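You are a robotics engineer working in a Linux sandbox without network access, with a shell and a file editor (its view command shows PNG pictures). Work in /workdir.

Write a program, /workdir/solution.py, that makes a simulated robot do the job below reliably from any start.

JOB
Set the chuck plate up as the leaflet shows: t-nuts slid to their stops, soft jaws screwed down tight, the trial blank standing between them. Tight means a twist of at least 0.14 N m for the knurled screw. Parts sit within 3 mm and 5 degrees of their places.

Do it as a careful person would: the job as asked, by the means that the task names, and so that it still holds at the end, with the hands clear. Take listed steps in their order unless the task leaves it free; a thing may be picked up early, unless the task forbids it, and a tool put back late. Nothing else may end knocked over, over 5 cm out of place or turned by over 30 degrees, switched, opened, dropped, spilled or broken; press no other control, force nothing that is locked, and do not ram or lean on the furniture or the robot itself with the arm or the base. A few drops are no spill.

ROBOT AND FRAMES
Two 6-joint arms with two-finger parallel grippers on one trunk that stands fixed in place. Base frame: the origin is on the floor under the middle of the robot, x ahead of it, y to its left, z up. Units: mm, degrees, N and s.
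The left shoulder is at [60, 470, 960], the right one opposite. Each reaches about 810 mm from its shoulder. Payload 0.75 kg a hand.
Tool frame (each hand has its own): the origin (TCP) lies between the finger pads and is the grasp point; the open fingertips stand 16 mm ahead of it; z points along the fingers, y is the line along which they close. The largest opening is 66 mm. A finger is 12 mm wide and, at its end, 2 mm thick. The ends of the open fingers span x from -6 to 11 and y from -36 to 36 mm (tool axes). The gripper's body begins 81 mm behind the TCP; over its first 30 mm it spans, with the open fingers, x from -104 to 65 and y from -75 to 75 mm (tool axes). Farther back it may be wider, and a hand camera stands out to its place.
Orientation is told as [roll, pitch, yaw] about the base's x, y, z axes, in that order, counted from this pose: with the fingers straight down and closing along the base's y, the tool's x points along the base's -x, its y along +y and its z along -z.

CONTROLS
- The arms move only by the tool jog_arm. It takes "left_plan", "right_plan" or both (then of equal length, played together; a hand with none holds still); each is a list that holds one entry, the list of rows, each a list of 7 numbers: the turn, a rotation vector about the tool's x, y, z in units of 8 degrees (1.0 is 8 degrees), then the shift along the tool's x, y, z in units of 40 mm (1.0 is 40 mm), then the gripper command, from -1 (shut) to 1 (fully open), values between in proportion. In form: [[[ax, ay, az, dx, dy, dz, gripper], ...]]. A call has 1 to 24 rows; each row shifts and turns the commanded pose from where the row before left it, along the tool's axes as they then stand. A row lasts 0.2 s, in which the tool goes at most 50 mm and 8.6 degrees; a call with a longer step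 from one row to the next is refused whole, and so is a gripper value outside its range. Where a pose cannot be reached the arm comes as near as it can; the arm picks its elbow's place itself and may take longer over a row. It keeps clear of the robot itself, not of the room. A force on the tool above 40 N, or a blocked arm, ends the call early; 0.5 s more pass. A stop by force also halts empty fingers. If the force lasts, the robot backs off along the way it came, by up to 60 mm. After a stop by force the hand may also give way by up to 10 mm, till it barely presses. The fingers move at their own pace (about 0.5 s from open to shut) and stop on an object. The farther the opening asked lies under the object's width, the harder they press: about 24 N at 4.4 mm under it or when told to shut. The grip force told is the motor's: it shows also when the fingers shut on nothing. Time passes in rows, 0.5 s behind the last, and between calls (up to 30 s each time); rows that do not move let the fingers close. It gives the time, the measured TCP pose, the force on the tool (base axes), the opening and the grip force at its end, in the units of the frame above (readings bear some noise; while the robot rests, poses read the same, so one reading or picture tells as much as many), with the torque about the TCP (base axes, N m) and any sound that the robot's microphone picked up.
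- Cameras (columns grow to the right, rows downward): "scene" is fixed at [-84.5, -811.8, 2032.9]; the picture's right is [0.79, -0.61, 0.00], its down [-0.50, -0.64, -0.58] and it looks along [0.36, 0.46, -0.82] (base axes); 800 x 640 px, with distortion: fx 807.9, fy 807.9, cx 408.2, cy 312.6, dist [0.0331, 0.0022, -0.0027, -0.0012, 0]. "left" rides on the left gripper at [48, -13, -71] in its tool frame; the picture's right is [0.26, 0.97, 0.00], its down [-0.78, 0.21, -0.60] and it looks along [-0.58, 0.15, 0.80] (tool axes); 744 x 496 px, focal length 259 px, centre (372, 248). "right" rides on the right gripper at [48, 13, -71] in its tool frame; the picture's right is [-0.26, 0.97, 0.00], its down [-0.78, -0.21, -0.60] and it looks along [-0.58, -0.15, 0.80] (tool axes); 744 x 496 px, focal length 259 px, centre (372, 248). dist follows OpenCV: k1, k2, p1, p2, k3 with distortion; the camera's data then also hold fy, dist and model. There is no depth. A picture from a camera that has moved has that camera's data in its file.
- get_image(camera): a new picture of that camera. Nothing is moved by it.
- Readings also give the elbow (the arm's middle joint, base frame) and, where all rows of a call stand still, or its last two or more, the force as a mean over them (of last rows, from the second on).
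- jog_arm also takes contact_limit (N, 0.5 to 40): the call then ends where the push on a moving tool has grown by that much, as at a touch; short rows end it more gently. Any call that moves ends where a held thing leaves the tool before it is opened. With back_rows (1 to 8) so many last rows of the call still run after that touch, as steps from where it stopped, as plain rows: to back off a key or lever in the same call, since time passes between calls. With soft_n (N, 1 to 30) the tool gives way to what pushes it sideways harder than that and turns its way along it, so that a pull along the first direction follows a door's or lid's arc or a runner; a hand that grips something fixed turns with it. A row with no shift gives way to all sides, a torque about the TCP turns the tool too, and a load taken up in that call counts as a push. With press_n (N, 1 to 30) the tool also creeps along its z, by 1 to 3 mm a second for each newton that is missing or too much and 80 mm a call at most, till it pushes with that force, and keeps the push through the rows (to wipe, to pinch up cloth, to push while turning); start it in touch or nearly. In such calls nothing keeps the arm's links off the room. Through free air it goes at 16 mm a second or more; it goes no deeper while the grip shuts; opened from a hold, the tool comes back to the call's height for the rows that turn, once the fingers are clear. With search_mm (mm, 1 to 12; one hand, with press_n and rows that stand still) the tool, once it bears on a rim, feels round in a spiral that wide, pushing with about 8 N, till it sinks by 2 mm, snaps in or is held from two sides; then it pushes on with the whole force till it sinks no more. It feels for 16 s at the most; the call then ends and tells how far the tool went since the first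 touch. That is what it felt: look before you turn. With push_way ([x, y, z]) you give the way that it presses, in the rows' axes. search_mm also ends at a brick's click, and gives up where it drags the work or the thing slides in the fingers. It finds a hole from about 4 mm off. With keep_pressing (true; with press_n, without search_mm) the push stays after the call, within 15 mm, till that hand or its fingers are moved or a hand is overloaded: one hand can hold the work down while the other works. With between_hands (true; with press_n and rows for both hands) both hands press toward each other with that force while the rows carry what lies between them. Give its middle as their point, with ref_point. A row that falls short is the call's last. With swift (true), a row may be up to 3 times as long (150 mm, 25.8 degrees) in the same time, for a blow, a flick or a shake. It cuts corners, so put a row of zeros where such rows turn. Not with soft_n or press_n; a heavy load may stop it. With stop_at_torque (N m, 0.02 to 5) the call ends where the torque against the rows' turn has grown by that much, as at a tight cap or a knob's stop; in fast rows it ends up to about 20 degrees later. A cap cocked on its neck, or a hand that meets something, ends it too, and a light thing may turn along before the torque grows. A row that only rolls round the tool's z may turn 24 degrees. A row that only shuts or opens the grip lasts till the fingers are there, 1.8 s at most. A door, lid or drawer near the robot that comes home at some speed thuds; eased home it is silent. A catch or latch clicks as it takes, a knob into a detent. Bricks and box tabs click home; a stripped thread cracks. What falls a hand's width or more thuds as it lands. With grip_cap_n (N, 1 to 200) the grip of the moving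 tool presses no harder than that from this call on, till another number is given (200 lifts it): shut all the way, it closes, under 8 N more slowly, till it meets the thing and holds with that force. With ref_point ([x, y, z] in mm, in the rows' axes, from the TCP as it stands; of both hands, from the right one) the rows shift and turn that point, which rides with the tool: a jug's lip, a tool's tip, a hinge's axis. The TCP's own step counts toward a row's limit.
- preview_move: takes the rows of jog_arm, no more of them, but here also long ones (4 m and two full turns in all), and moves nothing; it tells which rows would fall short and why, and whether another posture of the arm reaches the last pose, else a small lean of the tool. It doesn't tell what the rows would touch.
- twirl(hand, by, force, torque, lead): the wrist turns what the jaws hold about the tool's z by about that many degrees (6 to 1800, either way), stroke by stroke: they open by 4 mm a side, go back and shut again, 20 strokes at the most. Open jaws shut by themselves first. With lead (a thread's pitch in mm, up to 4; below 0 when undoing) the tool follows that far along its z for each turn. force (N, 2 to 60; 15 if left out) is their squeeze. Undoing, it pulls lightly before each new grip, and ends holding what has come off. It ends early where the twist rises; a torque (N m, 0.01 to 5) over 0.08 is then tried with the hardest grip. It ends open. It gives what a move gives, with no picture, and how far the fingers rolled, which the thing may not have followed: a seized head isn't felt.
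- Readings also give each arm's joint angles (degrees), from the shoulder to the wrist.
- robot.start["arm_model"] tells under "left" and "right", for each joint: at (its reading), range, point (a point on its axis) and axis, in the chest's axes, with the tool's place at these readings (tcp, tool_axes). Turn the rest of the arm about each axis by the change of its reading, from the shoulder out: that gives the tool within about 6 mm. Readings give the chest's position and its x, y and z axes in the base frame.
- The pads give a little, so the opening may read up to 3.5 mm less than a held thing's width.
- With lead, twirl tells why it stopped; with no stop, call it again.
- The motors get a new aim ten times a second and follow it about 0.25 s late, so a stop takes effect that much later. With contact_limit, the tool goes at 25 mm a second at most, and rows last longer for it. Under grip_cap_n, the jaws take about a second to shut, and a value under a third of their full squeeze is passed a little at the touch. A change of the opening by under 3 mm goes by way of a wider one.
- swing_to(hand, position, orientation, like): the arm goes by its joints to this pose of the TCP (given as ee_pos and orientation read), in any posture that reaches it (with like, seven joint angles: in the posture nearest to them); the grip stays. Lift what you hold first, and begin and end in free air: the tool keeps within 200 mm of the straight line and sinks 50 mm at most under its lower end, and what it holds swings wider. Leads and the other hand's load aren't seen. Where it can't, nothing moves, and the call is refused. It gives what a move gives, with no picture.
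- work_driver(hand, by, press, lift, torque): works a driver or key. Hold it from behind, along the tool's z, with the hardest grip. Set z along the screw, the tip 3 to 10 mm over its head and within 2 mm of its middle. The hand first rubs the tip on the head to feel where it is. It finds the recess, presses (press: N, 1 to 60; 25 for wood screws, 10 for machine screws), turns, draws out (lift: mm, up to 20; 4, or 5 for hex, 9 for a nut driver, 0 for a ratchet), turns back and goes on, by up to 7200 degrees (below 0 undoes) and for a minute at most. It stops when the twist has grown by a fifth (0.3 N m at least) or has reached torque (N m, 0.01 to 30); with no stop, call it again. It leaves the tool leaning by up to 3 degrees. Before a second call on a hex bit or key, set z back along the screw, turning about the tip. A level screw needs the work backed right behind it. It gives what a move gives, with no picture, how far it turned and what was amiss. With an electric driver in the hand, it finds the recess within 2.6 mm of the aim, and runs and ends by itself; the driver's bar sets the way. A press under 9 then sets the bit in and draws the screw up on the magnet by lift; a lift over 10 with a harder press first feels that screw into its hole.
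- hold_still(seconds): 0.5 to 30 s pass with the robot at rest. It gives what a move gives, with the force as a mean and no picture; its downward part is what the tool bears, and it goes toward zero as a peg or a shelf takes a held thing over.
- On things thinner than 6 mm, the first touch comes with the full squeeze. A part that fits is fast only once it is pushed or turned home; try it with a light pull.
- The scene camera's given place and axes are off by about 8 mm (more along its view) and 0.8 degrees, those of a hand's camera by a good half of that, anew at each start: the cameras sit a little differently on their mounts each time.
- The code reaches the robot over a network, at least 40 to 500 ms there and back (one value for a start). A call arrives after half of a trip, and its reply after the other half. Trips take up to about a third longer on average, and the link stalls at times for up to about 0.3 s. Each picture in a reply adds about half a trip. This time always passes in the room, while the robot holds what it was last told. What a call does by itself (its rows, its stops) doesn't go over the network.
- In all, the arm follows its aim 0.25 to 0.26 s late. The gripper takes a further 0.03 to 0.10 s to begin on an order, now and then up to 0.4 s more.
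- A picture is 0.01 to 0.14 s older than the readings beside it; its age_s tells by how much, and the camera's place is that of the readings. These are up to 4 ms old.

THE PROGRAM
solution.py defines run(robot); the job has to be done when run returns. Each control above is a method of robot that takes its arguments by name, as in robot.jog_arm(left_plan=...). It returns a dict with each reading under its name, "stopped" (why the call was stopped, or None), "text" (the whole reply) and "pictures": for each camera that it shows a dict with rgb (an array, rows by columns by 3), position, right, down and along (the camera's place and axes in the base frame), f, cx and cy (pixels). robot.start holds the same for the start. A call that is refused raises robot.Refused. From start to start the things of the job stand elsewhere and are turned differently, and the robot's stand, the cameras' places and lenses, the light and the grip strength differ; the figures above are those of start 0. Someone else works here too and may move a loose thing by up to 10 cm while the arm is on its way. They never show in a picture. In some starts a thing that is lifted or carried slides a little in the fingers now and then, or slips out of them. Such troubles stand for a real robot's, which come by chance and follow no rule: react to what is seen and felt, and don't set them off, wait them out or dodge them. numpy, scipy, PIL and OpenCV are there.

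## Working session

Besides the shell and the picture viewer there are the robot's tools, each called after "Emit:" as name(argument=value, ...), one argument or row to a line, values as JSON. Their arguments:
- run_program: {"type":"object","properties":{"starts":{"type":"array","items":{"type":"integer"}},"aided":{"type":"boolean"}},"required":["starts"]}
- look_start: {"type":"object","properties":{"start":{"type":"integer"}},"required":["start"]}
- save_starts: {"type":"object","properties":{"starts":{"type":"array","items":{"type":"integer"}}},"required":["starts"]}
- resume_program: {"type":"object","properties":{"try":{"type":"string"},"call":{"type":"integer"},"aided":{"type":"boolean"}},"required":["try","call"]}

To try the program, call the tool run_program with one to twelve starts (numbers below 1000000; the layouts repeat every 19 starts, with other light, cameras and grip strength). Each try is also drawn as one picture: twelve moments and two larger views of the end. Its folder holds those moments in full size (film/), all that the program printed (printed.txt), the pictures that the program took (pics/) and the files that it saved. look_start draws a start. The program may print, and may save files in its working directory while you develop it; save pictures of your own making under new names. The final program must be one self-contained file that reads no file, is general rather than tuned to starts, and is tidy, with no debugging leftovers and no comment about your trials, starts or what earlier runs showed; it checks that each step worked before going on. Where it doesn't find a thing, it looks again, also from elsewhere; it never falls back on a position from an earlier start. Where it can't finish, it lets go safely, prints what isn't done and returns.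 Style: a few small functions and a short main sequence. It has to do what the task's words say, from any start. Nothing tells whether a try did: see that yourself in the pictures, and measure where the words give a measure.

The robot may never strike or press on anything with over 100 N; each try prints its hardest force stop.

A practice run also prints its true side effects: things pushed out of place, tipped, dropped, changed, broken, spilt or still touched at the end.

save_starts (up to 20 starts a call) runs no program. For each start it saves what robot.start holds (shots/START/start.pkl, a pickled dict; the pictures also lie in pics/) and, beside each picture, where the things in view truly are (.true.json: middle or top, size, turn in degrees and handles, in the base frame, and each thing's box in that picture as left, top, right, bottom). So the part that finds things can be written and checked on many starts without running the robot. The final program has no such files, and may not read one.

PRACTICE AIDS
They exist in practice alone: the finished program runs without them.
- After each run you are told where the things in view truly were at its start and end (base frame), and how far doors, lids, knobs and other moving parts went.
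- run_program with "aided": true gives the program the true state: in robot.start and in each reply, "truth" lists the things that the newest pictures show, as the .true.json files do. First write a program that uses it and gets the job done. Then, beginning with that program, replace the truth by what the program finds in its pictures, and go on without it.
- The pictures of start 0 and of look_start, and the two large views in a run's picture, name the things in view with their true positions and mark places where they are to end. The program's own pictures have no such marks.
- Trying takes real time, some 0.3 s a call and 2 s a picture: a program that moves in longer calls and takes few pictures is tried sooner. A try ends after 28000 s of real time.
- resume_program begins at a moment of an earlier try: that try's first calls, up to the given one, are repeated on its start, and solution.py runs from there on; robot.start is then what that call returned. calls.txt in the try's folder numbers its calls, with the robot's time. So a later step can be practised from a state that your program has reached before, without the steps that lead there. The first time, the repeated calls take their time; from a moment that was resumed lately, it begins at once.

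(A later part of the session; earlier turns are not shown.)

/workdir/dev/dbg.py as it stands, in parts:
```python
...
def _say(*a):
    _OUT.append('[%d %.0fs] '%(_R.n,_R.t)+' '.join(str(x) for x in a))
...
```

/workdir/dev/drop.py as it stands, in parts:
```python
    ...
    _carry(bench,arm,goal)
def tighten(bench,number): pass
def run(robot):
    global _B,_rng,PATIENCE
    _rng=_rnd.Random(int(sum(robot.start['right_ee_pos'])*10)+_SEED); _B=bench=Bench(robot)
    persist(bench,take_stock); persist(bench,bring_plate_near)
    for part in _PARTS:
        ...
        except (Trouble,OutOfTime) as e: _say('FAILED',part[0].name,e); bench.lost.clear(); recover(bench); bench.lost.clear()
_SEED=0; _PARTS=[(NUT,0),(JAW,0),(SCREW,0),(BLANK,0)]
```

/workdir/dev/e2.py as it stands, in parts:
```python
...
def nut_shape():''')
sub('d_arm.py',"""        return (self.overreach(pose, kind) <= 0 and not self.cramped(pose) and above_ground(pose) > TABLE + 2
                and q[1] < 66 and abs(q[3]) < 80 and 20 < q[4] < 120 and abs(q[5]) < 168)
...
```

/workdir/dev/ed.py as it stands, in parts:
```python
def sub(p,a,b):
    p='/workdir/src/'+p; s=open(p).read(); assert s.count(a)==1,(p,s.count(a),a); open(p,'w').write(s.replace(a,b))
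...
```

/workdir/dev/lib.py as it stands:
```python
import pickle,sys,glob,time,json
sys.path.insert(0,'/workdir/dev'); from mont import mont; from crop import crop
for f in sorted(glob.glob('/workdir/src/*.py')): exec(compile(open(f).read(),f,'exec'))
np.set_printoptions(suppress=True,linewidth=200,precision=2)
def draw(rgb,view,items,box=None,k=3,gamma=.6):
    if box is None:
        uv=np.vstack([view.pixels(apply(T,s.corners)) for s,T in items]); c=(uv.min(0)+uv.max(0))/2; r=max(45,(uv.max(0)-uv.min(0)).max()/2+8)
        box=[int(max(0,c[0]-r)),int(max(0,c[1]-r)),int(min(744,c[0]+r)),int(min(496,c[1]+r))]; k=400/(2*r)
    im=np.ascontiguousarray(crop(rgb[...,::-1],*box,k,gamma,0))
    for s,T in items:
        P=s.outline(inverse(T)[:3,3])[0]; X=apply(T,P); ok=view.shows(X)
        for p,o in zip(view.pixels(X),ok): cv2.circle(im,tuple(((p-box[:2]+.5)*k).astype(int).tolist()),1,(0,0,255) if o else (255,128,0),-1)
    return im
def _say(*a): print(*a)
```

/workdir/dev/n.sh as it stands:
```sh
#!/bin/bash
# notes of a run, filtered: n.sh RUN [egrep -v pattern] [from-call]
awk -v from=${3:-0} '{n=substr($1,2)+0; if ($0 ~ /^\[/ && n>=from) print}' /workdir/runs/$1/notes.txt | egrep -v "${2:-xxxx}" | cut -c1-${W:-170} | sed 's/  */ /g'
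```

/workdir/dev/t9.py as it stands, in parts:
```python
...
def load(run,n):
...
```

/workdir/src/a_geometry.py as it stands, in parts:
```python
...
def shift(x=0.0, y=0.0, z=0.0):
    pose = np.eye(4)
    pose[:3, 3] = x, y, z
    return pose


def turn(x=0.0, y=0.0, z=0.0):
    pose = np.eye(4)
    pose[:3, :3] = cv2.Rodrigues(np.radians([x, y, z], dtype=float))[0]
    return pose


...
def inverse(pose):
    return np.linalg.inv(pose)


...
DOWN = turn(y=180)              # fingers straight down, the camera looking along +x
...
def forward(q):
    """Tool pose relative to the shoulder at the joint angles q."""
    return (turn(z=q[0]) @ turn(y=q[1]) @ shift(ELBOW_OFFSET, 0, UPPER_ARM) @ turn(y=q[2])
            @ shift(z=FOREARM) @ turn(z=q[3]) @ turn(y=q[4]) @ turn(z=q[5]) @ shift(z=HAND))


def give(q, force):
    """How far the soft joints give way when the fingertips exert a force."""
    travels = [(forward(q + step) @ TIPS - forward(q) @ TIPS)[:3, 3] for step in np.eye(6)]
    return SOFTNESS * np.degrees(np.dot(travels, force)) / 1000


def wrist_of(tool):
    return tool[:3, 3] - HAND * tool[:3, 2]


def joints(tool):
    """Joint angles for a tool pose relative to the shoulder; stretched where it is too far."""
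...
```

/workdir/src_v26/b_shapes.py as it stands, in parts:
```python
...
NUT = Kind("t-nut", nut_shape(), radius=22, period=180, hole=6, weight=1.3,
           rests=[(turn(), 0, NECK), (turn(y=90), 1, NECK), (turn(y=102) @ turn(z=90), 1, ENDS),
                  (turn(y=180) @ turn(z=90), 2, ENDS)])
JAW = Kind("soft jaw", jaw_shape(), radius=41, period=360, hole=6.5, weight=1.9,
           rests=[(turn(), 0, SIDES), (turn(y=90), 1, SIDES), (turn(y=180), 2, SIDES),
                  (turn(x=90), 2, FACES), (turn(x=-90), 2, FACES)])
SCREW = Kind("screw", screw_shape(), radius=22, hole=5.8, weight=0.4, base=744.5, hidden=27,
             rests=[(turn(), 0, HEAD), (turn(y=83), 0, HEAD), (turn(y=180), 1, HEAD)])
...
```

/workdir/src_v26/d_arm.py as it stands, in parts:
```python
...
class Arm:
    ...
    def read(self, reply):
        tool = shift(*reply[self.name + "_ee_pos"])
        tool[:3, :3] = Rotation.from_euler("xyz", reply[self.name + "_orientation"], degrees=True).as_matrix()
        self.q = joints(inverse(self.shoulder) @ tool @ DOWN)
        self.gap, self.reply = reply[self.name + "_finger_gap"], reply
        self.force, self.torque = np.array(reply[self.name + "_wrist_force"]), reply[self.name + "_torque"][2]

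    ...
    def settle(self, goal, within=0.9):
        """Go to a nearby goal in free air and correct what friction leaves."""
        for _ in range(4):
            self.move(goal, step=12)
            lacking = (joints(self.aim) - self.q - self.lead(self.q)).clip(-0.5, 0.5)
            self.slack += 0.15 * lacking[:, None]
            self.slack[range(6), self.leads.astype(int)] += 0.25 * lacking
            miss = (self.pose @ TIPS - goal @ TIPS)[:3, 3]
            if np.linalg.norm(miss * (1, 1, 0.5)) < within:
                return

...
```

```bash
cd /workdir/dev; cat > st2.py <<'E'
from lib import *
import re
sh=shift(60,470,960)
def pose(p,o):
    t=shift(*p); t[:3,:3]=Rotation.from_euler('xyz',o,degrees=True).as_matrix(); return inverse(sh)@t@DOWN
D=[]
for run in sorted(glob.glob('/workdir/runs/026_start*')):
    st,L=pickle.load(open(run+'/log.pkl','rb')); aim=None; h='left'
    ends=[int(l[1:].split()[0]) for l in open(run+'/notes.txt') if 'lined up' in l or 'at grip' in l]
    use={}
    for e in ends:
        i=e
        while L[i-1][0]=='jog_arm' and 'left_plan' in L[i-1][1] and len(L[i-1][1]['left_plan'][0])<=4 and L[i-2][0]!='x' and e-i<8:
            r=np.array(L[i-1][1]['left_plan'][0])
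            if abs(r[:,:6]).max()==0: break
            use[i]=e; i-=1
    seq=[]; last=None
    for i,(k,kw,r) in enumerate(L,1):
        if k=='swing_to' and kw['hand']==h: aim=pose(kw['position'],kw['orientation']); continue
        if k!='jog_arm' or h+'_plan' not in kw or aim is None: continue
        before=joints(aim)
        for row in kw[h+'_plan'][0]:
            row=np.array(row); aim=aim@shift(*row[3:6]*40)@turn(*row[:3]*8)
        p=pose(r[h+'_ee_pos'],r[h+'_orientation']); q=joints(p)
        if i in use and last is not None:
            gap=r['left_finger_gap']; w=0 if r['left_grasp_force']<5 else 1.1 if gap<25 else 1.9 if gap<40 else 4
            reach=np.hypot(*wrist_of(forward(q))[:2]); load=give(q,(0,0,-w)); d=np.sign(q-last)*(abs(q-last)>.12)
            band=np.array([0.15,0.0017*reach,0.44,0.05,0.17,0.12])+0.4*abs(load); sag=np.array([0,0.0027*reach-0.1,0.36,0,0.12,0])+load
            seq.append((use[i],d,joints(aim)-q-(band*d-sag),reach,w))
        last=q
        if r['stopped']: aim=p
    D.append(seq)
pickle.dump(D,open('/tmp/D.pkl','wb'))
for j in 0,1,2,4:
  print('joint',j)
  for gb,go,fade in (0.15,.25,1),(0.1,.5,1),(0,.6,1),(0,.8,1),(0.1,.5,.5),(0,.7,.5),(0,.7,0),(0.15,.55,.3):
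    E=[[],[]]
    for seq in D:
        s=np.zeros(3); e0=None; seen=set(); base=np.zeros(3)
        for e,d,res,reach,w in seq:
            if e!=e0: s=base+(s-base)*fade; seen=set(); e0=e
            if d[j]==0: continue
            k=int(d[j]); err=res[j]-s[k]; E[k in seen].append(err); seen.add(k)
            s+=gb*np.clip(err,-.5,.5); s[k]+=go*np.clip(err,-.5,.5); base[k]+=0.12*(res[j]-base[k])
    print('  ',gb,go,fade,[(len(x),round(float(np.sqrt(np.mean(np.square(x)))),3)) for x in E])
for j in 1,2:
  for k in 1,-1:
    for lo,hi in (200,400),(400,480),(480,540),(540,570),(570,600):
        x=[[res[j] for e,d,res,reach,w in seq if d[j]==k and lo<reach<=hi] for seq in D]
        print(j,k,lo,' '.join('%5.2f±%.2f(%2d)'%(np.mean(y),np.std(y),len(y)) if y else ' '*14 for y in x))
E
python3 st2.py
```

```text
joint 0
   0.15 0.25 1 [(99, 0.117), (20, 0.084)]
   0.1 0.5 1 [(99, 0.12), (20, 0.088)]
   0 0.6 1 [(99, 0.122), (20, 0.09)]
   0 0.8 1 [(99, 0.126), (20, 0.102)]
   0.1 0.5 0.5 [(99, 0.117), (20, 0.09)]
   0 0.7 0.5 [(99, 0.119), (20, 0.096)]
   0 0.7 0 [(99, 0.124), (20, 0.097)]
   0.15 0.55 0.3 [(99, 0.118), (20, 0.095)]
joint 1
   0.15 0.25 1 [(185, 0.23), (171, 0.314)]
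   0.1 0.5 1 [(185, 0.249), (171, 0.312)]
   0 0.6 1 [(185, 0.252), (171, 0.313)]
   0 0.8 1 [(185, 0.267), (171, 0.317)]
   0.1 0.5 0.5 [(185, 0.23), (171, 0.315)]
   0 0.7 0.5 [(185, 0.235), (171, 0.316)]
   0 0.7 0 [(185, 0.227), (171, 0.318)]
   0.15 0.55 0.3 [(185, 0.227), (171, 0.316)]
joint 2
   0.15 0.25 1 [(199, 0.457), (168, 0.408)]
   0.1 0.5 1 [(199, 0.463), (168, 0.414)]
   0 0.6 1 [(199, 0.466), (168, 0.421)]
   0 0.8 1 [(199, 0.478), (168, 0.431)]
   0.1 0.5 0.5 [(199, 0.463), (168, 0.405)]
   0 0.7 0.5 [(199, 0.467), (168, 0.411)]
   0 0.7 0 [(199, 0.477), (168, 0.412)]
   0.15 0.55 0.3 [(199, 0.465), (168, 0.4)]
joint 4
   0.15 0.25 1 [(193, 0.327), (208, 0.282)]
   0.1 0.5 1 [(193, 0.349), (208, 0.292)]
   0 0.6 1 [(193, 0.35), (208, 0.294)]
   0 0.8 1 [(193, 0.371), (208, 0.31)]
   0.1 0.5 0.5 [(193, 0.324), (208, 0.289)]
   0 0.7 0.5 [(193, 0.33), (208, 0.298)]
   0 0.7 0 [(193, 0.323), (208, 0.297)]
   0.15 0.55 0.3 [(193, 0.32), (208, 0.294)]
1 1 200  0.12±0.14(12)  0.02±0.11( 8)  0.04±0.16( 6) -0.04±0.07( 5)  0.08±0.17( 9) -0.03±0.10( 8)
1 1 400  0.14±0.11( 5) -0.02±0.13(14)  0.28±0.28( 9)  0.14±0.13(19)  0.11±0.14(18) -0.04±0.12(25)
1 1 480  0.17±0.12(11) -0.13±0.16( 3) -0.04±0.19( 8)  0.25±0.13( 4) -0.09±0.05( 4) -0.07±0.12(14)
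1 1 540  0.10±0.17(14) -0.12±0.22( 6)  0.36±0.30(12)  0.15±0.21(17) -0.15±0.06( 2) -0.17±0.11( 3)
1 1 570  0.64±0.01( 2) -0.55±0.65(10)  0.54±0.22( 7) -0.12±0.24( 8)  0.20±0.21(15) -0.33±0.09( 7)
1 -1 200  0.11±0.05( 5)  0.04±0.03( 2)  0.12±0.00( 1)                                             
1 -1 400  0.16±0.00( 1) -0.04±0.05( 2)  0.12±0.12( 4)  0.04±0.03( 3)  0.19±0.00( 2) -0.03±0.08( 5)
1 -1 480  0.22±0.01( 2)  0.09±0.22( 2)  0.03±0.19( 4)                               -0.05±0.06( 5)
1 -1 540 -0.01±0.00( 1)  0.34±0.14( 2)  0.76±0.00( 1)  0.22±0.28( 6) -0.01±0.12( 2) -0.36±0.07( 2)
1 -1 570                 0.21±0.99( 6)  0.56±0.18( 2)  0.31±0.00( 1)  0.47±0.20( 6) -0.14±0.12( 4)
2 1 200  0.08±0.13(11) -0.13±0.17( 7) -0.23±0.12( 6) -0.08±0.06( 3) -0.31±0.16( 4) -0.17±0.32( 4)
2 1 400 -0.23±0.11( 3) -0.09±0.16( 9) -0.51±0.36(11) -0.22±0.18(17) -0.22±0.28( 9) -0.18±0.28(22)
2 1 480 -0.27±0.29(11)  0.08±0.19( 7) -0.30±0.30( 9) -0.51±0.20( 3)  0.36±0.24( 7) -0.10±0.25(19)
2 1 540 -0.31±0.43( 9)  0.01±0.39( 7) -1.07±0.72( 9) -0.49±0.51(17) -0.52±0.51( 3)  0.45±0.43( 4)
2 1 570 -1.99±0.00( 1) -0.04±0.51(10) -1.30±0.34( 3) -0.20±0.74( 5) -0.71±0.65(12) -0.01±0.40( 9)
2 -1 200  0.15±0.10( 4)                 0.02±0.14( 2)                 0.02±0.07( 2)  0.08±0.09( 3)
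2 -1 400 -0.14±0.18( 3)  0.30±0.09( 3) -0.54±0.41( 4)  0.08±0.16( 7)  0.00±0.08( 3)  0.14±0.19(11)
2 -1 480 -0.12±0.07( 3)  0.39±0.00( 1)  0.16±0.11( 3)                                0.43±0.17( 3)
2 -1 540  0.08±0.16( 6)  0.57±0.00( 1) -0.66±0.60( 8) -0.09±0.40(10)  0.47±0.00( 1)  0.42±0.24( 2)
2 -1 570 -0.97±0.00( 1)  0.91±0.33( 6) -0.88±0.33( 5) -0.15±0.10( 3) -0.17±0.61(15)  0.85±0.31( 6)
```

```bash
cd /workdir/dev; cat > e7.py <<'E'
from ed import *
sub('d_arm.py','''correct what friction leaves."""
        for _ in range(4):''','''correct what friction leaves."""
        for _ in range(6):''')
E
python3 e7.py; python3 - <<'E'
s=open('drop.py').read()
s=s.replace("def tighten(bench,number): pass","""def tighten(bench,number): pass
_line_up=line_up
def line_up(bench,kind,number):
    a=_rng.uniform(0,6.3); b=(0,_rng.choice((-2.3,2.3))) if kind is NUT else (2*np.cos(a),2*np.sin(a)); _say('BIAS',b)
    return _line_up(bench,kind,number)@shift(*b)""").replace("_SEED=0","_SEED=5").replace("+480","+420").replace("(NUT,0),(JAW,0),(SCREW,0)","(NUT,1),(JAW,1),(SCREW,1)")
open('drop2.py','w').write(s)
E
./mk.sh dev/drop2.py; rm -rf ../src_v27; cp -r ../src ../src_v27
```

```text
(no output)
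```

Emit:
run_program(
  starts=[13,12,11,6],
  aided=true,
)

```text
start 13: the program ran to its end; ended at 420 s after 209 calls; force stops 1, the hardest at 41 N; side effects: cj jaw0 is still touched; picture: runs/027_start13/film.png
truly, at the start (base frame, mm): bare chuck plate middle [461.0, 103.0, 761.0], turned -42.0 degrees; t-nut middle [338.0, 447.0, 754.0], turned -15.0 degrees; soft jaw middle [398.0, -103.0, 757.0], turned 169.0 degrees; t-nut middle [317.0, 385.0, 754.0], turned -17.0 degrees; soft jaw middle [400.0, -170.0, 757.0], turned 178.0 degrees; t-nut middle [374.0, 386.0, 754.0], turned -103.0 degrees; soft jaw middle [472.0, -272.0, 757.0], turned 147.0 degrees; trial blank middle [490.0, -107.0, 777.0], turned -69.0 degrees; knurled screw middle [513.0, 400.0, 765.0], turned -117.0 degrees; knurled screw middle [490.0, 356.0, 765.0], turned -117.0 degrees; knurled screw middle [468.0, 311.0, 765.0], turned -117.0 degrees; screw holder middle [490.0, 356.0, 751.0], turned -117.0 degrees
truly, at the end (base frame, mm): bare chuck plate middle [422.0, 123.0, 761.0], turned -21.0 degrees; t-nut middle [412.0, 188.0, 780.0], turned -81.0 degrees; soft jaw middle [305.0, -213.0, 776.0], turned -81.0 degrees; t-nut middle [335.0, 383.0, 754.0], turned -39.0 degrees; soft jaw middle [400.0, -170.0, 757.0], turned 178.0 degrees; t-nut middle [374.0, 386.0, 754.0], turned -103.0 degrees; soft jaw middle [472.0, -272.0, 757.0], turned 147.0 degrees; trial blank middle [490.0, -107.0, 777.0], turned -68.0 degrees; knurled screw middle [513.0, 400.0, 765.0], turned -117.0 degrees; knurled screw middle [490.0, 356.0, 765.0], turned -117.0 degrees; knurled screw middle [468.0, 311.0, 765.0], turned -117.0 degrees; screw holder middle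 [490.0, 356.0, 751.0], turned -117.0 degrees; green sensor lead middle [383.0, 755.0, 743.0]; green plug middle [521.0, 731.0, 746.0], turned -90.0 degrees
Mishap: let go.
Mishap: let go.
Mishap: the right arm: stopped in row 8 (right hand): the force on the tool passed its limit at 41 N (the readings are from after the stop); the commanded pose is now the measured one.
Mishap: there is no place to put the soft jaw.
Mishap: there is no place to put the soft jaw.
Mishap: there is no place to put the soft jaw.
Mishap: there is no place to put the soft jaw.
Mishap: there is no place to put the soft jaw.
Mishap: there is no place to put the soft jaw.
Mishap: there is no place to put the soft jaw.
Mishap: there is no place to put the soft jaw.
Mishap: there is no place to put the soft jaw.
Mishap: there is no place to put the soft jaw.
h); bench.lost.clear()
                                                                                        ~~~~~~~^^^^^^^
  File "solution.py", line 2025, in recover
    put_down(bench, arm, lambda grip: True)
    ~~~~~~~~^^^^^^^^^^^^^^^^^^^^^^^^^^^^^^^
  File "solution.py", line 1275, in put_down
    pose, thing.pose = choose_spot(bench, arm, suits, keep_out)
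                       ~~~~~~~~~~~^^^^^^^^^^^^^^^^^^^^^^^^^^^^^
  File "solution.py", line 1268, in choose_spot
    raise Trouble(f"there is no place to put the {kind.name}")
<run_path>.Trouble: there is no place to put the soft jaw

start 12: the program ran to its end; ended at 908 s after 482 calls; force stops 0; side effects: none; picture: runs/027_start12/film.png
truly, at the start (base frame, mm): bare chuck plate middle [455.0, 70.0, 761.0], turned 180.0 degrees; t-nut middle [323.0, 448.0, 754.0], turned 106.0 degrees; soft jaw middle [462.0, -175.0, 757.0], turned -19.0 degrees; t-nut middle [273.0, 285.0, 754.0], turned -23.0 degrees; soft jaw middle [438.0, -96.0, 757.0], turned 166.0 degrees; t-nut middle [420.0, 307.0, 754.0], turned 105.0 degrees; soft jaw middle [299.0, -258.0, 757.0], turned -149.0 degrees; trial blank middle [586.0, -164.0, 777.0], turned -114.0 degrees; knurled screw middle [482.0, 390.0, 765.0], turned -63.0 degrees; knurled screw middle [505.0, 345.0, 765.0], turned -63.0 degrees; knurled screw middle [527.0, 300.0, 765.0], turned -63.0 degrees; screw holder middle [505.0, 345.0, 751.0], turned -63.0 degrees
truly, at the end (base frame, mm): bare chuck plate middle [412.0, 111.0, 761.0], turned -151.0 degrees; t-nut middle [323.0, 448.0, 754.0], turned 106.0 degrees; soft jaw middle [462.0, -175.0, 757.0], turned -19.0 degrees; soft jaw middle [412.0, 173.0, 799.0], turned 89.0 degrees; t-nut middle [420.0, 309.0, 754.0], turned 104.0 degrees; soft jaw middle [299.0, -258.0, 757.0], turned -149.0 degrees; trial blank middle [411.0, 111.0, 819.0], turned -112.0 degrees; knurled screw middle [482.0, 390.0, 765.0], turned -63.0 degrees; knurled screw middle [413.0, 178.0, 814.0], turned -129.0 degrees; knurled screw middle [527.0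, 300.0, 765.0], turned -63.0 degrees; screw holder middle [505.0, 345.0, 751.0], turned -63.0 degrees; leaflet middle [760.0, 82.0, 873.0], turned -95.0 degrees
Mishap: let go.
Mishap: let go.
Mishap: let go.
Mishap: let go.

start 11: the program ran to its end; ended at 1038 s after 616 calls; force stops 0; side effects: none; picture: runs/027_start11/film.png
truly, at the start (base frame, mm): bare chuck plate middle [455.0, 20.0, 761.0], turned 180.0 degrees; t-nut middle [346.0, 367.0, 754.0], turned -22.0 degrees; soft jaw middle [373.0, -185.0, 757.0], turned -143.0 degrees; t-nut middle [274.0, 269.0, 754.0], turned -2.0 degrees; soft jaw middle [346.0, -270.0, 757.0], turned 155.0 degrees; t-nut middle [349.0, 263.0, 754.0], turned -135.0 degrees; soft jaw middle [488.0, -369.0, 757.0], turned -153.0 degrees; trial blank middle [532.0, -213.0, 777.0], turned 59.0 degrees; knurled screw middle [450.0, 367.0, 765.0], turned -54.0 degrees; knurled screw middle [479.0, 327.0, 765.0], turned -54.0 degrees; knurled screw middle [509.0, 287.0, 765.0], turned -54.0 degrees; screw holder middle [479.0, 327.0, 751.0], turned -54.0 degrees
truly, at the end (base frame, mm): bare chuck plate middle [388.0, 98.0, 761.0], turned 179.0 degrees; t-nut middle [409.0, 394.0, 754.0], turned -117.0 degrees; soft jaw middle [328.0, 98.0, 799.0], turned 179.0 degrees; soft jaw middle [346.0, -270.0, 757.0], turned 155.0 degrees; t-nut middle [350.0, 266.0, 754.0], turned -133.0 degrees; soft jaw middle [488.0, -369.0, 757.0], turned -153.0 degrees; trial blank middle [389.0, 98.0, 819.0], turned 81.0 degrees; knurled screw middle [295.0, 219.0, 748.0], turned -52.0 degrees; knurled screw middle [479.0, 327.0, 765.0], turned -54.0 degrees; knurled screw middle [509.0, 287.0, 765.0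], turned -54.0 degrees; screw holder middle [479.0, 327.0, 751.0], turned -54.0 degrees; leaflet middle [709.0, 55.0, 873.0], turned -90.0 degrees
Mishap: let go.
Mishap: let go.
Mishap: let go.
Mishap: the plate could not be measured.
Mishap: the plate could not be measured.
Mishap: the plate could not be measured.
Mishap: the plate could not be measured.
Mishap: the plate could not be measured.
Mishap: the plate could not be measured.
Mishap: let go.

start 6: the program ran to its end; ended at 623 s after 370 calls; force stops 0; side effects: cj nut2 on the floor; cj screw1 is still touched; picture: runs/027_start6/film.png
truly, at the start (base frame, mm): bare chuck plate middle [503.0, 58.0, 761.0], turned 37.0 degrees; t-nut middle [360.0, 427.0, 754.0], turned 145.0 degrees; soft jaw middle [377.0, -136.0, 757.0], turned -169.0 degrees; t-nut middle [439.0, 241.0, 754.0], turned 26.0 degrees; soft jaw middle [402.0, -232.0, 757.0], turned -179.0 degrees; t-nut middle [357.0, 268.0, 754.0], turned -10.0 degrees; soft jaw middle [512.0, -232.0, 757.0], turned 161.0 degrees; trial blank middle [494.0, -150.0, 777.0], turned -161.0 degrees; knurled screw middle [503.0, 412.0, 765.0], turned -120.0 degrees; knurled screw middle [478.0, 368.0, 765.0], turned -120.0 degrees; knurled screw middle [453.0, 325.0, 765.0], turned -120.0 degrees; screw holder middle [478.0, 368.0, 751.0], turned -120.0 degrees
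truly, at the end (base frame, mm): bare chuck plate middle [399.0, 105.0, 761.0], turned 97.0 degrees; soft jaw middle [351.0, 69.0, 799.0], turned -143.0 degrees; t-nut middle [439.0, 241.0, 754.0], turned 26.0 degrees; soft jaw middle [402.0, -232.0, 757.0], turned -179.0 degrees; t-nut middle [199.0, -188.0, 11.0], turned -125.0 degrees; soft jaw middle [512.0, -232.0, 757.0], turned 161.0 degrees; trial blank middle [494.0, -150.0, 777.0], turned -161.0 degrees; knurled screw middle [503.0, 412.0, 765.0], turned -120.0 degrees; knurled screw middle [354.0, 75.0, 852.0], turned -177.0 degrees; knurled screw middle [453.0, 325.0, 765.0], turned -120.0 degrees; screw holder middle [478.0, 368.0, 751.0], turned -120.0 degrees; leaflet middle [792.0, 136.0, 873.0], turned -97.0 degrees
Mishap: let go.
Mishap: let go.
Mishap: let go.
Mishap: the left arm: left hand out of reach, approached as far as the arm can.
Mishap: the left arm: left hand out of reach, approached as far as the arm can.
Mishap: the left arm: left hand out of reach, approached as far as the arm can.
Mishap: the left arm: left hand out of reach, approached as far as the arm can.
Mishap: the left arm: left hand out of reach, approached as far as the arm can.
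Mishap: the left arm: left hand out of reach, approached as far as the arm can.
Mishap: the left arm: left hand out of reach, approached as far as the arm can.
Mishap: the left arm: left hand out of reach, approached as far as the arm can.
Mishap: the left arm: left hand out of reach, approached as far as the arm can.
Mishap: the left arm: left hand out of reach, approached as far as the arm can.
Mishap: the left arm: left hand out of reach, approached as far as the arm can.
~~~~~^^^^^^^^^^^^^^^^^^
  File "solution.py", line 2102, in carry
    _carry(bench,arm,goal)
    ~~~~~~^^^^^^^^^^^^^^^^
  File "solution.py", line 1087, in carry
    arm.move(*poses[1:], step=26)
    ~~~~~~~~^^^^^^^^^^^^^^^^^^^^^
  File "solution.py", line 648, in move
    self.send(aims)
    ~~~~~~~~~^^^^^^
  File "solution.py", line 2090, in _drop_send
    return _send(self,aims,**o)
  File "solution.py", line 626, in send
    raise Stopped(f"the {self.name} arm: {why or 'the part left the fingers'}")
<run_path>.Stopped: the left arm: left hand out of reach, approached as far as the arm can
```

```bash
cd /workdir/dev; for r in 027_start13 027_start12; do echo == $r; W=200 ./n.sh $r 'feed|hold|nudge|track|pull |found|plate \[|gap|down|s\] (screw|block|t-nut|soft|blank|jaw)' 60 | head -90; done
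```

```text
== 027_start13
[77 150s] PLAN [] []
[77 150s] ===== t-nut {'armed': 'tilt', 'r': 94.84301507970943}
[87 165s] at grip [ 0.11 -0.1 1.03 -0.15 0.02 -0.04]
[89 167s] BIAS (0, 2.3)
[92 174s] LETGO t-nut [321.63 356.3 790.87] r 257
[96 183s] TROUBLE let go
[96 183s] DROPPED t-nut [317.7 382.4 808.67]
[110 203s] at grip [ 0.31 0. 0.52 0.13 0.01 -0.1 ]
[112 204s] BIAS (0, 2.3)
[119 217s] lined up [-0.23 0.69 0.36] (0, 0)
[130 235s] FIT t-nut 1
[134 239s] INSPECT t-nut [-0.47 0.07 -0.28 0.24 0.05 0.02] 0.92
[134 239s] DONE t-nut
[134 239s] ===== soft jaw {'armed': 'tilt', 'r': 87.86614914122896}
[135 239s] INSPECT t-nut [-0.23 0. 0.03 0.2 -0.18 0.07] 0.90
[145 258s] HUNT 0.89 [351.68 -23.94 757.03] [-0. -0.03 1. ]
[150 273s] EXAMINE soft jaw [('1.00', array([350., -23., 757.]), array([-0., -0., 1.])), ('0.77', array([350., -23., 757.]), array([-0., 0., -1.]))] [([349.0, -21.0, 757.0], 0)]
[161 300s] at grip [-0.18 0.6 0.88 -0.14 0.15 0.01]
[163 302s] BIAS (np.float64(-1.2481611021247125), np.float64(-1.5627200207147864))
[166 308s] LETGO soft jaw [336.12 -41.64 791.86] r 185
[170 316s] TROUBLE let go
[170 316s] DROPPED soft jaw [344.04 -21.44 809.46]
[175 323s] INSPECT t-nut [ 0.13 0.91 0. -0.14 -0.52 -0.11] 0.90
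[178 327s] HUNT 0.98 [340.13 -3.12 761.27] [-0.12 0.05 -0.99]
[182 345s] EXAMINE soft jaw [('0.96', array([338., -2., 757.]), array([ 0., 0., -1.])), ('0.86', array([338., -2., 758.]), array([-0., 0., 1.]))] [([337.0, -1.0, 757.0], 180)]
[188 365s] EXAMINE soft jaw [('0.91', array([339., -4., 759.]), array([-0.1, -0. , -1. ])), ('0.86', array([338., -3., 757.]), array([-0., 0., 1.]))] [([337.0, -1.0, 757.0], 180)]
[198 389s] at grip [-0.52 0.02 0.31 -0.02 -0.23 -0.1 ]
[203 405s] spot [332.48 -75.26 769.5 ] [-1. 0. 0.] [-1. 0. 0.] 55
[207 414s] spot [ 307.77 -236.06 769.5 ] [-1. 0. 0.] [-1. 0. 0.] 2
[209 419s] TROUBLE the right arm: stopped in row 8 (right hand): the force on the tool passed its limit at 41 N (the readings are from after the stop); the commanded pose is now the measured one
[209 419s] TROUBLE there is no place to put the soft jaw
[209 419s] TROUBLE there is no place to put the soft jaw
[209 419s] TROUBLE there is no place to put the soft jaw
[209 419s] TROUBLE there is no place to put the soft jaw
[209 419s] TROUBLE there is no place to put the soft jaw
[209 419s] TROUBLE there is no place to put the soft jaw
[209 419s] TROUBLE there is no place to put the soft jaw
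[209 419s] TROUBLE there is no place to put the soft jaw
[209 419s] TROUBLE there is no place to put the soft jaw
[209 419s] TROUBLE there is no place to put the soft jaw
[209 419s] FAILED soft jaw there is no place to put the soft jaw
== 027_start12
[83 160s] PLAN [] []
[83 160s] ===== t-nut {'armed': 'plate', 'r': 106.57683422186912}
[91 172s] at grip [-0.27 -0.32 1. -0.15 -0.06 -0. ]
[93 174s] BIAS (0, 2.3)
[95 179s] LETGO t-nut [360.81 204.29 795.05] r 107
[97 183s] TROUBLE let go
[97 183s] DROPPED t-nut [361.42 203.39 795.25]
[103 191s] HUNT 0.86 [374.15 247.51 751.98] [ 0.02 0.98 -0.19]
[107 206s] EXAMINE t-nut [('0.84', array([374., 247., 752.]), array([ 0. , 1. , -0.2]))] [([371.0, 246.0, 751.0], 103)]
[111 219s] EXAMINE t-nut [('0.83', array([374., 247., 752.]), array([ 0. , 1. , -0.2]))] [([371.0, 246.0, 751.0], 103)]
[120 238s] at grip [ 0.36 0.24 -1.3 -0.09 -0.26 0.14]
[124 245s] spot [327.06 246.34 754.49] [-0. 0.98 -0.21] [-0. 0.98 -0.21] 0
[135 262s] EXAMINE t-nut [('0.85', array([329., 259., 752.]), array([-0. , 1. , -0.2])), ('0.68', array([329., 263., 756.]), array([-0.1, -0.1, -1. ]))] [([325.0, 259.0, 751.0], 103)]
[144 285s] at grip [-0.13 0.26 0.15 0.11 -0.03 0.2 ]
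[149 295s] spot [328. 260. 740.] [0. 0. 1.] [-0. 0.34 0.94] 0
[163 319s] at grip [ 0.17 -0.76 0.22 0.26 0.2 -0.16]
[165 321s] BIAS (0, 2.3)
[175 337s] lined up [-0.43 -0.22 -0.74] (0, 0)
[182 348s] NOT IN
[188 355s] lined up [ 0.79 0.18 -0.17] (0, -1.5)
[202 378s] FIT t-nut 1
[206 383s] INSPECT t-nut [-0.24 -0.07 0.31 0.16 -0.1 0.09] 0.83
[206 383s] DONE t-nut
[206 383s] ===== soft jaw {'armed': 'plate', 'r': 105.52418079098511}
[207 383s] INSPECT t-nut [-0.32 -0.12 0.33 0.15 -0.03 0.15] 0.85
[220 407s] at grip [ 0.61 -0.25 0.69 0.17 -0.04 0.3 ]
[225 414s] spot [311.43 -50.89 740. ] [0. 0. 1.] [0. 0. 1.] 0
[247 450s] at grip [-0.99 -1.65 -0.2 -0.11 0.06 0.17]
[249 452s] BIAS (np.float64(-1.618114745189979), np.float64(-1.1754593448515218))
[252 463s] LETGO soft jaw [417.24 218.35 810.68] r 105
[254 466s] TROUBLE let go
[254 466s] DROPPED soft jaw [418.05 218.31 810.8 ]
[259 473s] INSPECT t-nut [-1.49 0.04 0.08 -0.11 -0.2 -0.01] 0.96
[271 492s] at grip [-0.34 0.65 -0.57 -0.19 -0.12 -0.17]
[273 493s] BIAS (np.float64(-1.0658424816028742), np.float64(1.6923296973139208))
[286 518s] lined up [-0.82 0.04 -1.98] (0, 0)
[291 526s] FIT soft jaw 1
[295 531s] INSPECT soft jaw [-1.13 0. -0.05 0.09 -0.45 0.56] 0.63
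[295 531s] DONE soft jaw
[295 531s] ===== screw {'armed': 'plate', 'r': 89.76767132517237}
[296 531s] INSPECT soft jaw [-1.22 -0.02 0.03 0.18 -0.48 0.6 ] 0.63
[304 550s] at grip [-0.65 0.35 -0.24 -0.01 0.18 -0.06]
[306 552s] BIAS (np.float64(-1.263940338809525), np.float64(1.549985425715372))
[308 558s] LETGO screw [449.5 185.27 827.17] r 80
[310 562s] TROUBLE let go
[310 562s] DROPPED screw [450.07 184.62 826.67]
[312 563s] INSPECT soft jaw [-0.17 1.76 0.2 -0.2 -0. -0.32] 0.89
[315 567s] HUNT 0.97 [449.26 184.42 784.34] [ 0.01 -0.02 1. ]
[319 581s] EXAMINE screw [('0.97', array([449., 185., 785.]), array([ 0., -0., 1.])), ('0.63', array([446., 186., 791.]), array([ 0.1, -0.1, -1. ]))] [([445.0, 184.0, 786.0], 0)]
[323 595s] EXAMINE screw [('0.96', array([449., 185., 785.]), array([-0., -0., 1.])), ('0.61', array([448., 185., 790.]), array([-0. , -0.1, -1. ]))] [([445.0, 184.0, 786.0], 0)]
[331 613s] at grip [ 0.14 0.2 0.7 -0.39 -0.01 0.14]
[332 615s] BIAS (np.float64(-1.993475751536843), np.float64(0.1614138409016372))
[340 629s] lined up [ 0.41 -0.19 -0.45] (0, 0)
[346 638s] FIT screw 1
[350 644s] INSPECT screw [ 0.81 0.22 -0.6 -0.24 0.1 -0.02] 0.95
[350 644s] DONE screw
[350 644s] ===== blank {'armed': 'tilt', 'r': 114.28067463378014}
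[364 668s] at grip [ 0.25 0.76 -0.07 -0.03 0.06 -0.13]
[369 679s] spot [304. -28. 740.] [0. 0. 1.] [0. 0. 1.] 0
[387 715s] at grip [-0.11 -0.74 -0.79 0. -0.19 0.15]
[389 716s] BIAS (np.float64(-1.472660951389706), np.float64(1.3532441473185708))
[392 723s] LETGO blank [269.93 -61.59 802.96] r 227
[396 731s] TROUBLE let go
[396 731s] DROPPED blank [306.23 -26.58 811.01]
[401 743s] HUNT 0.92 [ 264.99 -100.02 765.07] [-1. -0. 0.]
[405 757s] EXAMINE blank [('0.78', array([265., -99., 765.]), array([-1., -0., 0.]))] [([260.0, -100.0, 765.0], 90)]
[409 770s] EXAMINE blank [('0.80', array([265., -99., 765.]), array([-1., -0., 0.]))] [([260.0, -100.0, 765.0], 90)]
[419 790s] at grip [ 2.54 -1.58 2.47 0.22 0.18 -0.21]
[423 798s] spot [328.89 294.68 765. ] [-1. 0. 0.] [-1. 0. 0.] 0
[434 818s] EXAMINE blank [('0.78', array([317., 261., 766.]), array([-1., -0., 0.]))] [([312.0, 261.0, 765.0], 90)]
[441 834s] at grip [-0.36 0.38 -0.58 -0.3 -0.16 -0.18]
[445 844s] spot [316. 260. 740.] [0. 0. 1.] [-0.07 -0. 1. ] 0
[464 880s] at grip [ 0.23 0.05 -1.04 -0.23 -0.09 0.04]
[466 882s] BIAS (np.float64(1.9990586834238704), np.float64(0.06135454528901385))
[473 895s] lined up [ 0.29 -0.19 -0.94] (0, 0)
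[478 903s] FIT blank 0
[482 908s] INSPECT blank [-0.62 -0.79 -0.74 -0.06 0.2 0.09] 0.79
[482 908s] DONE blank
```

```bash
cd /workdir; ls; wc -l src/*; cd dev; W=200 ./n.sh 027_start11 'feed|hold|nudge|track|pull |found' 60
```

```text
__pycache__
dev
pics
runs
shots
solution.py
src
src_v23
src_v24
src_v25
src_v26
src_v27
start0
v
  133 src/a_geometry.py
  168 src/b_shapes.py
  189 src/c_vision.py
  268 src/d_arm.py
   92 src/e_find.py
  194 src/f_bench.py
  327 src/g_handling.py
  170 src/g_search.py
  179 src/h_plate.py
  350 src/i_fitting.py
 2070 total
[81 134s] plate [-2.27 -3.45 0.59] tries 1 from [-40. 40. 0.] [417.38 46.11] 82.8 [([420.0, 55.0], -156.0)]
[81 134s] PLAN [(1, 0, array([387., 92.]))] []
[83 138s] plate [-0.6 -0.2 -0.21] tries 1 from [40. 40. 30.] [417.51 45.49] 82.6 [([420.0, 55.0], -156.0)]
[88 145s] rail gap 13.5 [-0.35 0.28 0.06 0.1 0.08 -0.05] lean 0.0
[109 171s] plate [-0.52 -1.02 -0.61] tries 1 from [-40. 40. 0.] [386.15 89.1 ] 57.5 [([388.0, 98.0], 179.0)]
[109 171s] PLAN [] []
[109 171s] ===== t-nut {'armed': 'tilt', 'r': 99.05562363619359}
[118 181s] at grip [-0.15 0.06 0.39 -0.07 0.14 0.04]
[119 183s] gap 17.6 18
[120 183s] BIAS (0, 2.3)
[123 189s] LETGO t-nut [367.57 375.71 790.12] r 287
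[127 196s] TROUBLE let go
[127 196s] DROPPED t-nut [345.02 361.75 809.08]
[141 213s] at grip [ 0.6 0.1 -0.06 -0.14 0.1 -0.19]
[142 214s] gap 17.6 18
[143 214s] BIAS (0, -2.3)
[146 219s] plate [-0.92 0.29 0.01] tries 1 from [80. 0. 24.] [385.41 88.47] 57.5 [([388.0, 98.0], 179.0)]
[150 224s] lined up [0.45 0.49 0.17] (0, 0)
[160 237s] FIT t-nut 1
[164 241s] INSPECT t-nut [-0.16 1.25 0.41 -0.05 0.1 0.07] 0.90
[164 241s] DONE t-nut
[164 241s] ===== soft jaw {'armed': 'plate', 'r': 80.45832192600894}
[165 241s] INSPECT t-nut [-0.1 1.19 0.48 -0.06 0.1 0.11] 0.89
[175 256s] at grip [-0.37 -0.03 -0.04 0.03 0.04 -0.12]
[176 257s] gap 34.8 35
[180 262s] spot [304.43 -80.68 740. ] [0. 0. 1.] [0. 0. 1.] 0
[182 265s] down [ 0.31 0.2 -0.23]
[195 285s] at grip [ 0.46 -0.13 0.3 0.01 0.11 0.14]
[196 286s] gap 34.8 35
[197 286s] BIAS (np.float64(-1.875996919786026), np.float64(-0.6932788450207774))
[199 292s] LETGO soft jaw [342.37 29.72 805.68] r 73
[201 295s] TROUBLE let go
[201 295s] DROPPED soft jaw [342.33 29.44 808.91]
[206 302s] INSPECT t-nut [-0.42 -0.47 0.31 -0.21 0.14 -0.44] 0.90
[209 305s] HUNT 0.90 [345.08 31.86 782.38] [0.03 0. 1. ]
[213 323s] EXAMINE soft jaw [('0.82', array([346., 32., 781.]), array([0., 0., 1.])), ('0.62', array([346., 32., 782.]), array([-0., 0., -1.]))] [([350.0, 41.0, 783.0], 0)]
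[217 336s] EXAMINE soft jaw [('0.86', array([346., 32., 781.]), array([0., 0., 1.]))] [([350.0, 41.0, 783.0], 0)]
[222 351s] at grip [ 0.36 -0.23 -0.37 -0.15 -0.16 0.21]
[223 352s] gap 34.8 35
[223 352s] BIAS (np.float64(-0.7788499246278089), np.float64(1.8421163901630255))
[227 358s] plate [ 0.62 -1.52 0.04] tries 1 from [0. 0. 8.] [387.03 88.18] 57.6 [([388.0, 98.0], 179.0)]
[232 364s] lined up [-0.16 0.34 0.62] (0, 0)
[239 374s] NOT IN
[242 376s] lined up [0.66 0.28 0.5 ] [1.6 0. ]
[247 383s] FIT soft jaw 1
[251 387s] INSPECT soft jaw [-0.33 1.24 -1.08 -0.06 -0.69 -0.44] 0.80
[251 387s] DONE soft jaw
[251 387s] ===== screw {'armed': 'tilt', 'r': 130.11929627288202}
[252 387s] INSPECT soft jaw [-0.27 1.3 -1.14 -0.12 -0.64 -0.45] 0.82
[262 408s] at grip [ 0.36 -0.28 0.42 0.02 0.14 0.24]
[263 409s] gap 17.0 19
[264 409s] BIAS (np.float64(-1.5529847982480927), np.float64(1.2602532350326783))
[267 414s] LETGO screw [392.4 390.1 819.93] r 302
[271 421s] TROUBLE let go
[271 421s] DROPPED screw [381.7 358.4 834.59]
[273 423s] INSPECT soft jaw [ 0.78 0.12 -0.52 -1.14 0.39 -0.08] 0.83
[276 428s] HUNT 0.85 [354.97 232.81 748.3 ] [-0.99 0. 0.12]
[283 442s] EXAMINE screw [('0.87', array([357., 232., 748.]), array([-1. , -0. , 0.1]))] [([356.0, 240.0, 748.0], 83)]
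[283 442s] SHOVE [356.92 231.59 748.34] [0.94 0.34 0. ]
[298 476s] EXAMINE screw [('0.87', array([388., 252., 748.]), array([-1. , -0. , 0.1]))] [([388.0, 261.0, 748.0], 83)]
[298 476s] SHOVE [388.13 252.23 748.42] [0.17 0.98 0. ]
[312 506s] EXAMINE screw [('0.89', array([384., 290., 748.]), array([-1. , -0. , 0.1]))] [([383.0, 299.0, 748.0], 83)]
[316 517s] EXAMINE screw [('0.90', array([384., 291., 749.]), array([-1. , 0. , 0.1]))] [([383.0, 299.0, 748.0], 83)]
[324 532s] at grip [-0.22 -0.59 0.41 -0.03 0.11 -0.18]
[325 533s] gap 17.0 19
[325 533s] BIAS (np.float64(1.154945351478737), np.float64(1.6328200253235678))
[337 552s] TROUBLE the plate could not be measured
[340 560s] spot [276.99 198.26 745.83] [-0.99 0. 0.12] [-0.99 0. 0.12] 0
[342 563s] down [ 0.34 -0.27 -0.82]
[348 573s] INSPECT soft jaw [ 0.72 0.14 -0.73 -1.01 0.41 -0.11] 0.79
[353 580s] EXAMINE screw [('0.88', array([293., 213., 748.]), array([-1. , -0. , 0.1]))] [([293.0, 220.0, 748.0], 83)]
[358 591s] at grip [ 0.51 -0.63 -0.56 -0. -0.16 -0.09]
[359 592s] gap 17.3 19
[359 592s] BIAS (np.float64(1.6331882269863884), np.float64(-1.154424625184796))
[370 610s] TROUBLE the plate could not be measured
[373 618s] spot [276.93 198.33 745.83] [-0.99 0. 0.12] [-0.99 0. 0.12] 0
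[375 621s] down [ 1.12 0.28 -1.14]
[381 629s] INSPECT soft jaw [ 0.46 -0.01 -0.22 -1.12 0.52 -0.37] 0.81
[386 637s] EXAMINE screw [('0.88', array([293., 213., 749.]), array([-1. , -0. , 0.1]))] [([293.0, 220.0, 748.0], 83)]
[394 651s] at grip [-0.56 0.35 -0.13 -0.05 -0.01 -0.02]
[395 652s] gap 17.0 19
[395 652s] BIAS (np.float64(-0.06697797921983129), np.float64(1.9988781729509248))
[406 670s] TROUBLE the plate could not be measured
[409 678s] spot [273.93 202.64 745.83] [-0.99 0. 0.12] [-0.99 0. 0.12] 2
[411 681s] down [ 0.91 -0.14 -3.74]
[417 689s] INSPECT soft jaw [ 0.4 -0.02 -0.4 -1.04 0.53 -0.1 ] 0.79
[422 696s] EXAMINE screw [('0.90', array([295., 206., 749.]), array([-1. , -0. , 0.1]))] [([295.0, 213.0, 748.0], 83)]
[427 706s] at grip [ 0.02 0.6 -0.24 0.02 0.2 0.09]
[428 708s] gap 17.0 19
[428 708s] BIAS (np.float64(-0.07228983848543126), np.float64(-1.9986931178276846))
[439 726s] TROUBLE the plate could not be measured
[442 734s] spot [276.93 198.33 745.83] [-0.99 0. 0.12] [-0.99 0. 0.12] 0
[444 737s] down [ 1.29 -0.39 -0.59]
[450 745s] INSPECT soft jaw [ 0.71 0.2 -0.55 -1.01 0.51 -0.09] 0.78
[455 753s] EXAMINE screw [('0.88', array([295., 211., 749.]), array([-1. , -0. , 0.1]))] [([295.0, 218.0, 748.0], 83)]
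[463 767s] at grip [ 0.01 0.39 -0.73 0.03 -0. 0.17]
[464 768s] gap 17.0 19
[464 768s] BIAS (np.float64(1.9904858975833546), np.float64(0.19484838085492936))
[475 787s] TROUBLE the plate could not be measured
[478 795s] spot [273.86 202.78 745.83] [-0.99 0. 0.12] [-0.99 0. 0.12] 1
[480 798s] down [-0.18 0.51 -3.66]
[486 806s] INSPECT soft jaw [ 0.15 0.98 -0.33 -0.37 0.53 -0.17] 0.78
[491 814s] EXAMINE screw [('0.88', array([293., 210., 749.]), array([-1. , 0. , 0.1]))] [([293.0, 217.0, 748.0], 83)]
[498 826s] at grip [-0.39 0.63 0.44 -0.15 0.11 0.05]
[499 827s] gap 17.3 19
[499 827s] BIAS (np.float64(-1.901509667180849), np.float64(-0.6198878814896909))
[510 846s] TROUBLE the plate could not be measured
[513 853s] spot [276.89 198.37 745.83] [-0.99 0. 0.12] [-0.99 0. 0.12] 0
[515 856s] down [ 0.42 1.44 -1.3 ]
[521 865s] INSPECT soft jaw [ 0.56 0.12 -0.49 -1.01 0.54 -0.1 ] 0.80
[521 865s] FAILED screw it takes too long
[524 869s] ===== blank {'armed': 'plate', 'r': 103.4991170132547}
[532 881s] at grip [-0.33 0.4 -0.47 -0.01 0.18 -0.04]
[533 883s] gap 49.4 50
[537 890s] spot [292. -40. 740.] [0. 0. 1.] [0. 0. 1.] 0
[539 893s] down [ 1.61 2.84 -0.18]
[561 927s] at grip [ 0.47 -0.34 0.17 0.18 0.1 0.04]
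[562 929s] gap 49.4 50
[563 929s] BIAS (np.float64(1.696127593093047), np.float64(1.059788275057045))
[565 933s] LETGO blank [358.11 -0.42 793.13] r 93
[567 936s] TROUBLE let go
[567 936s] DROPPED blank [359.81 -2.94 800.54]
[570 939s] HUNT 0.85 [357.86 0.9 803.11] [-0. 0. 1.]
[574 951s] EXAMINE blank [('0.78', array([359., 1., 803.]), array([-0., 0., 1.]))] [([363.0, 10.0, 803.0], 0)]
[578 965s] EXAMINE blank [] [([363.0, 10.0, 803.0], 0)]
[580 971s] HUNT 0.82 [357.36 1.65 804.8 ] [ 0.01 -0.02 1. ]
[584 983s] EXAMINE blank [('0.78', array([359., 1., 803.]), array([-0., 0., 1.]))] [([363.0, 10.0, 803.0], 0)]
[588 996s] EXAMINE blank [('0.78', array([359., 1., 803.]), array([-0., 0., 1.]))] [([363.0, 10.0, 803.0], 0)]
[597 1014s] at grip [ 0.01 -0.31 0.95 -0.01 0.36 0.02]
[598 1015s] gap 49.4 50
[598 1015s] BIAS (np.float64(-0.20993452940854998), np.float64(-1.9889513552025375))
[601 1019s] plate [ 0.39 0.71 -0.07] tries 1 from [ 0. -40. 7.] [386.64 88.89] 57.5 [([388.0, 98.0], 179.0)]
[605 1024s] lined up [-0.44 0.42 0.42] (0, 0)
[612 1034s] FIT blank 0
[616 1038s] INSPECT blank [-0.24 -0.4 -0.3 0.25 -0.01 0.01] 0.71
[616 1038s] DONE blank
```

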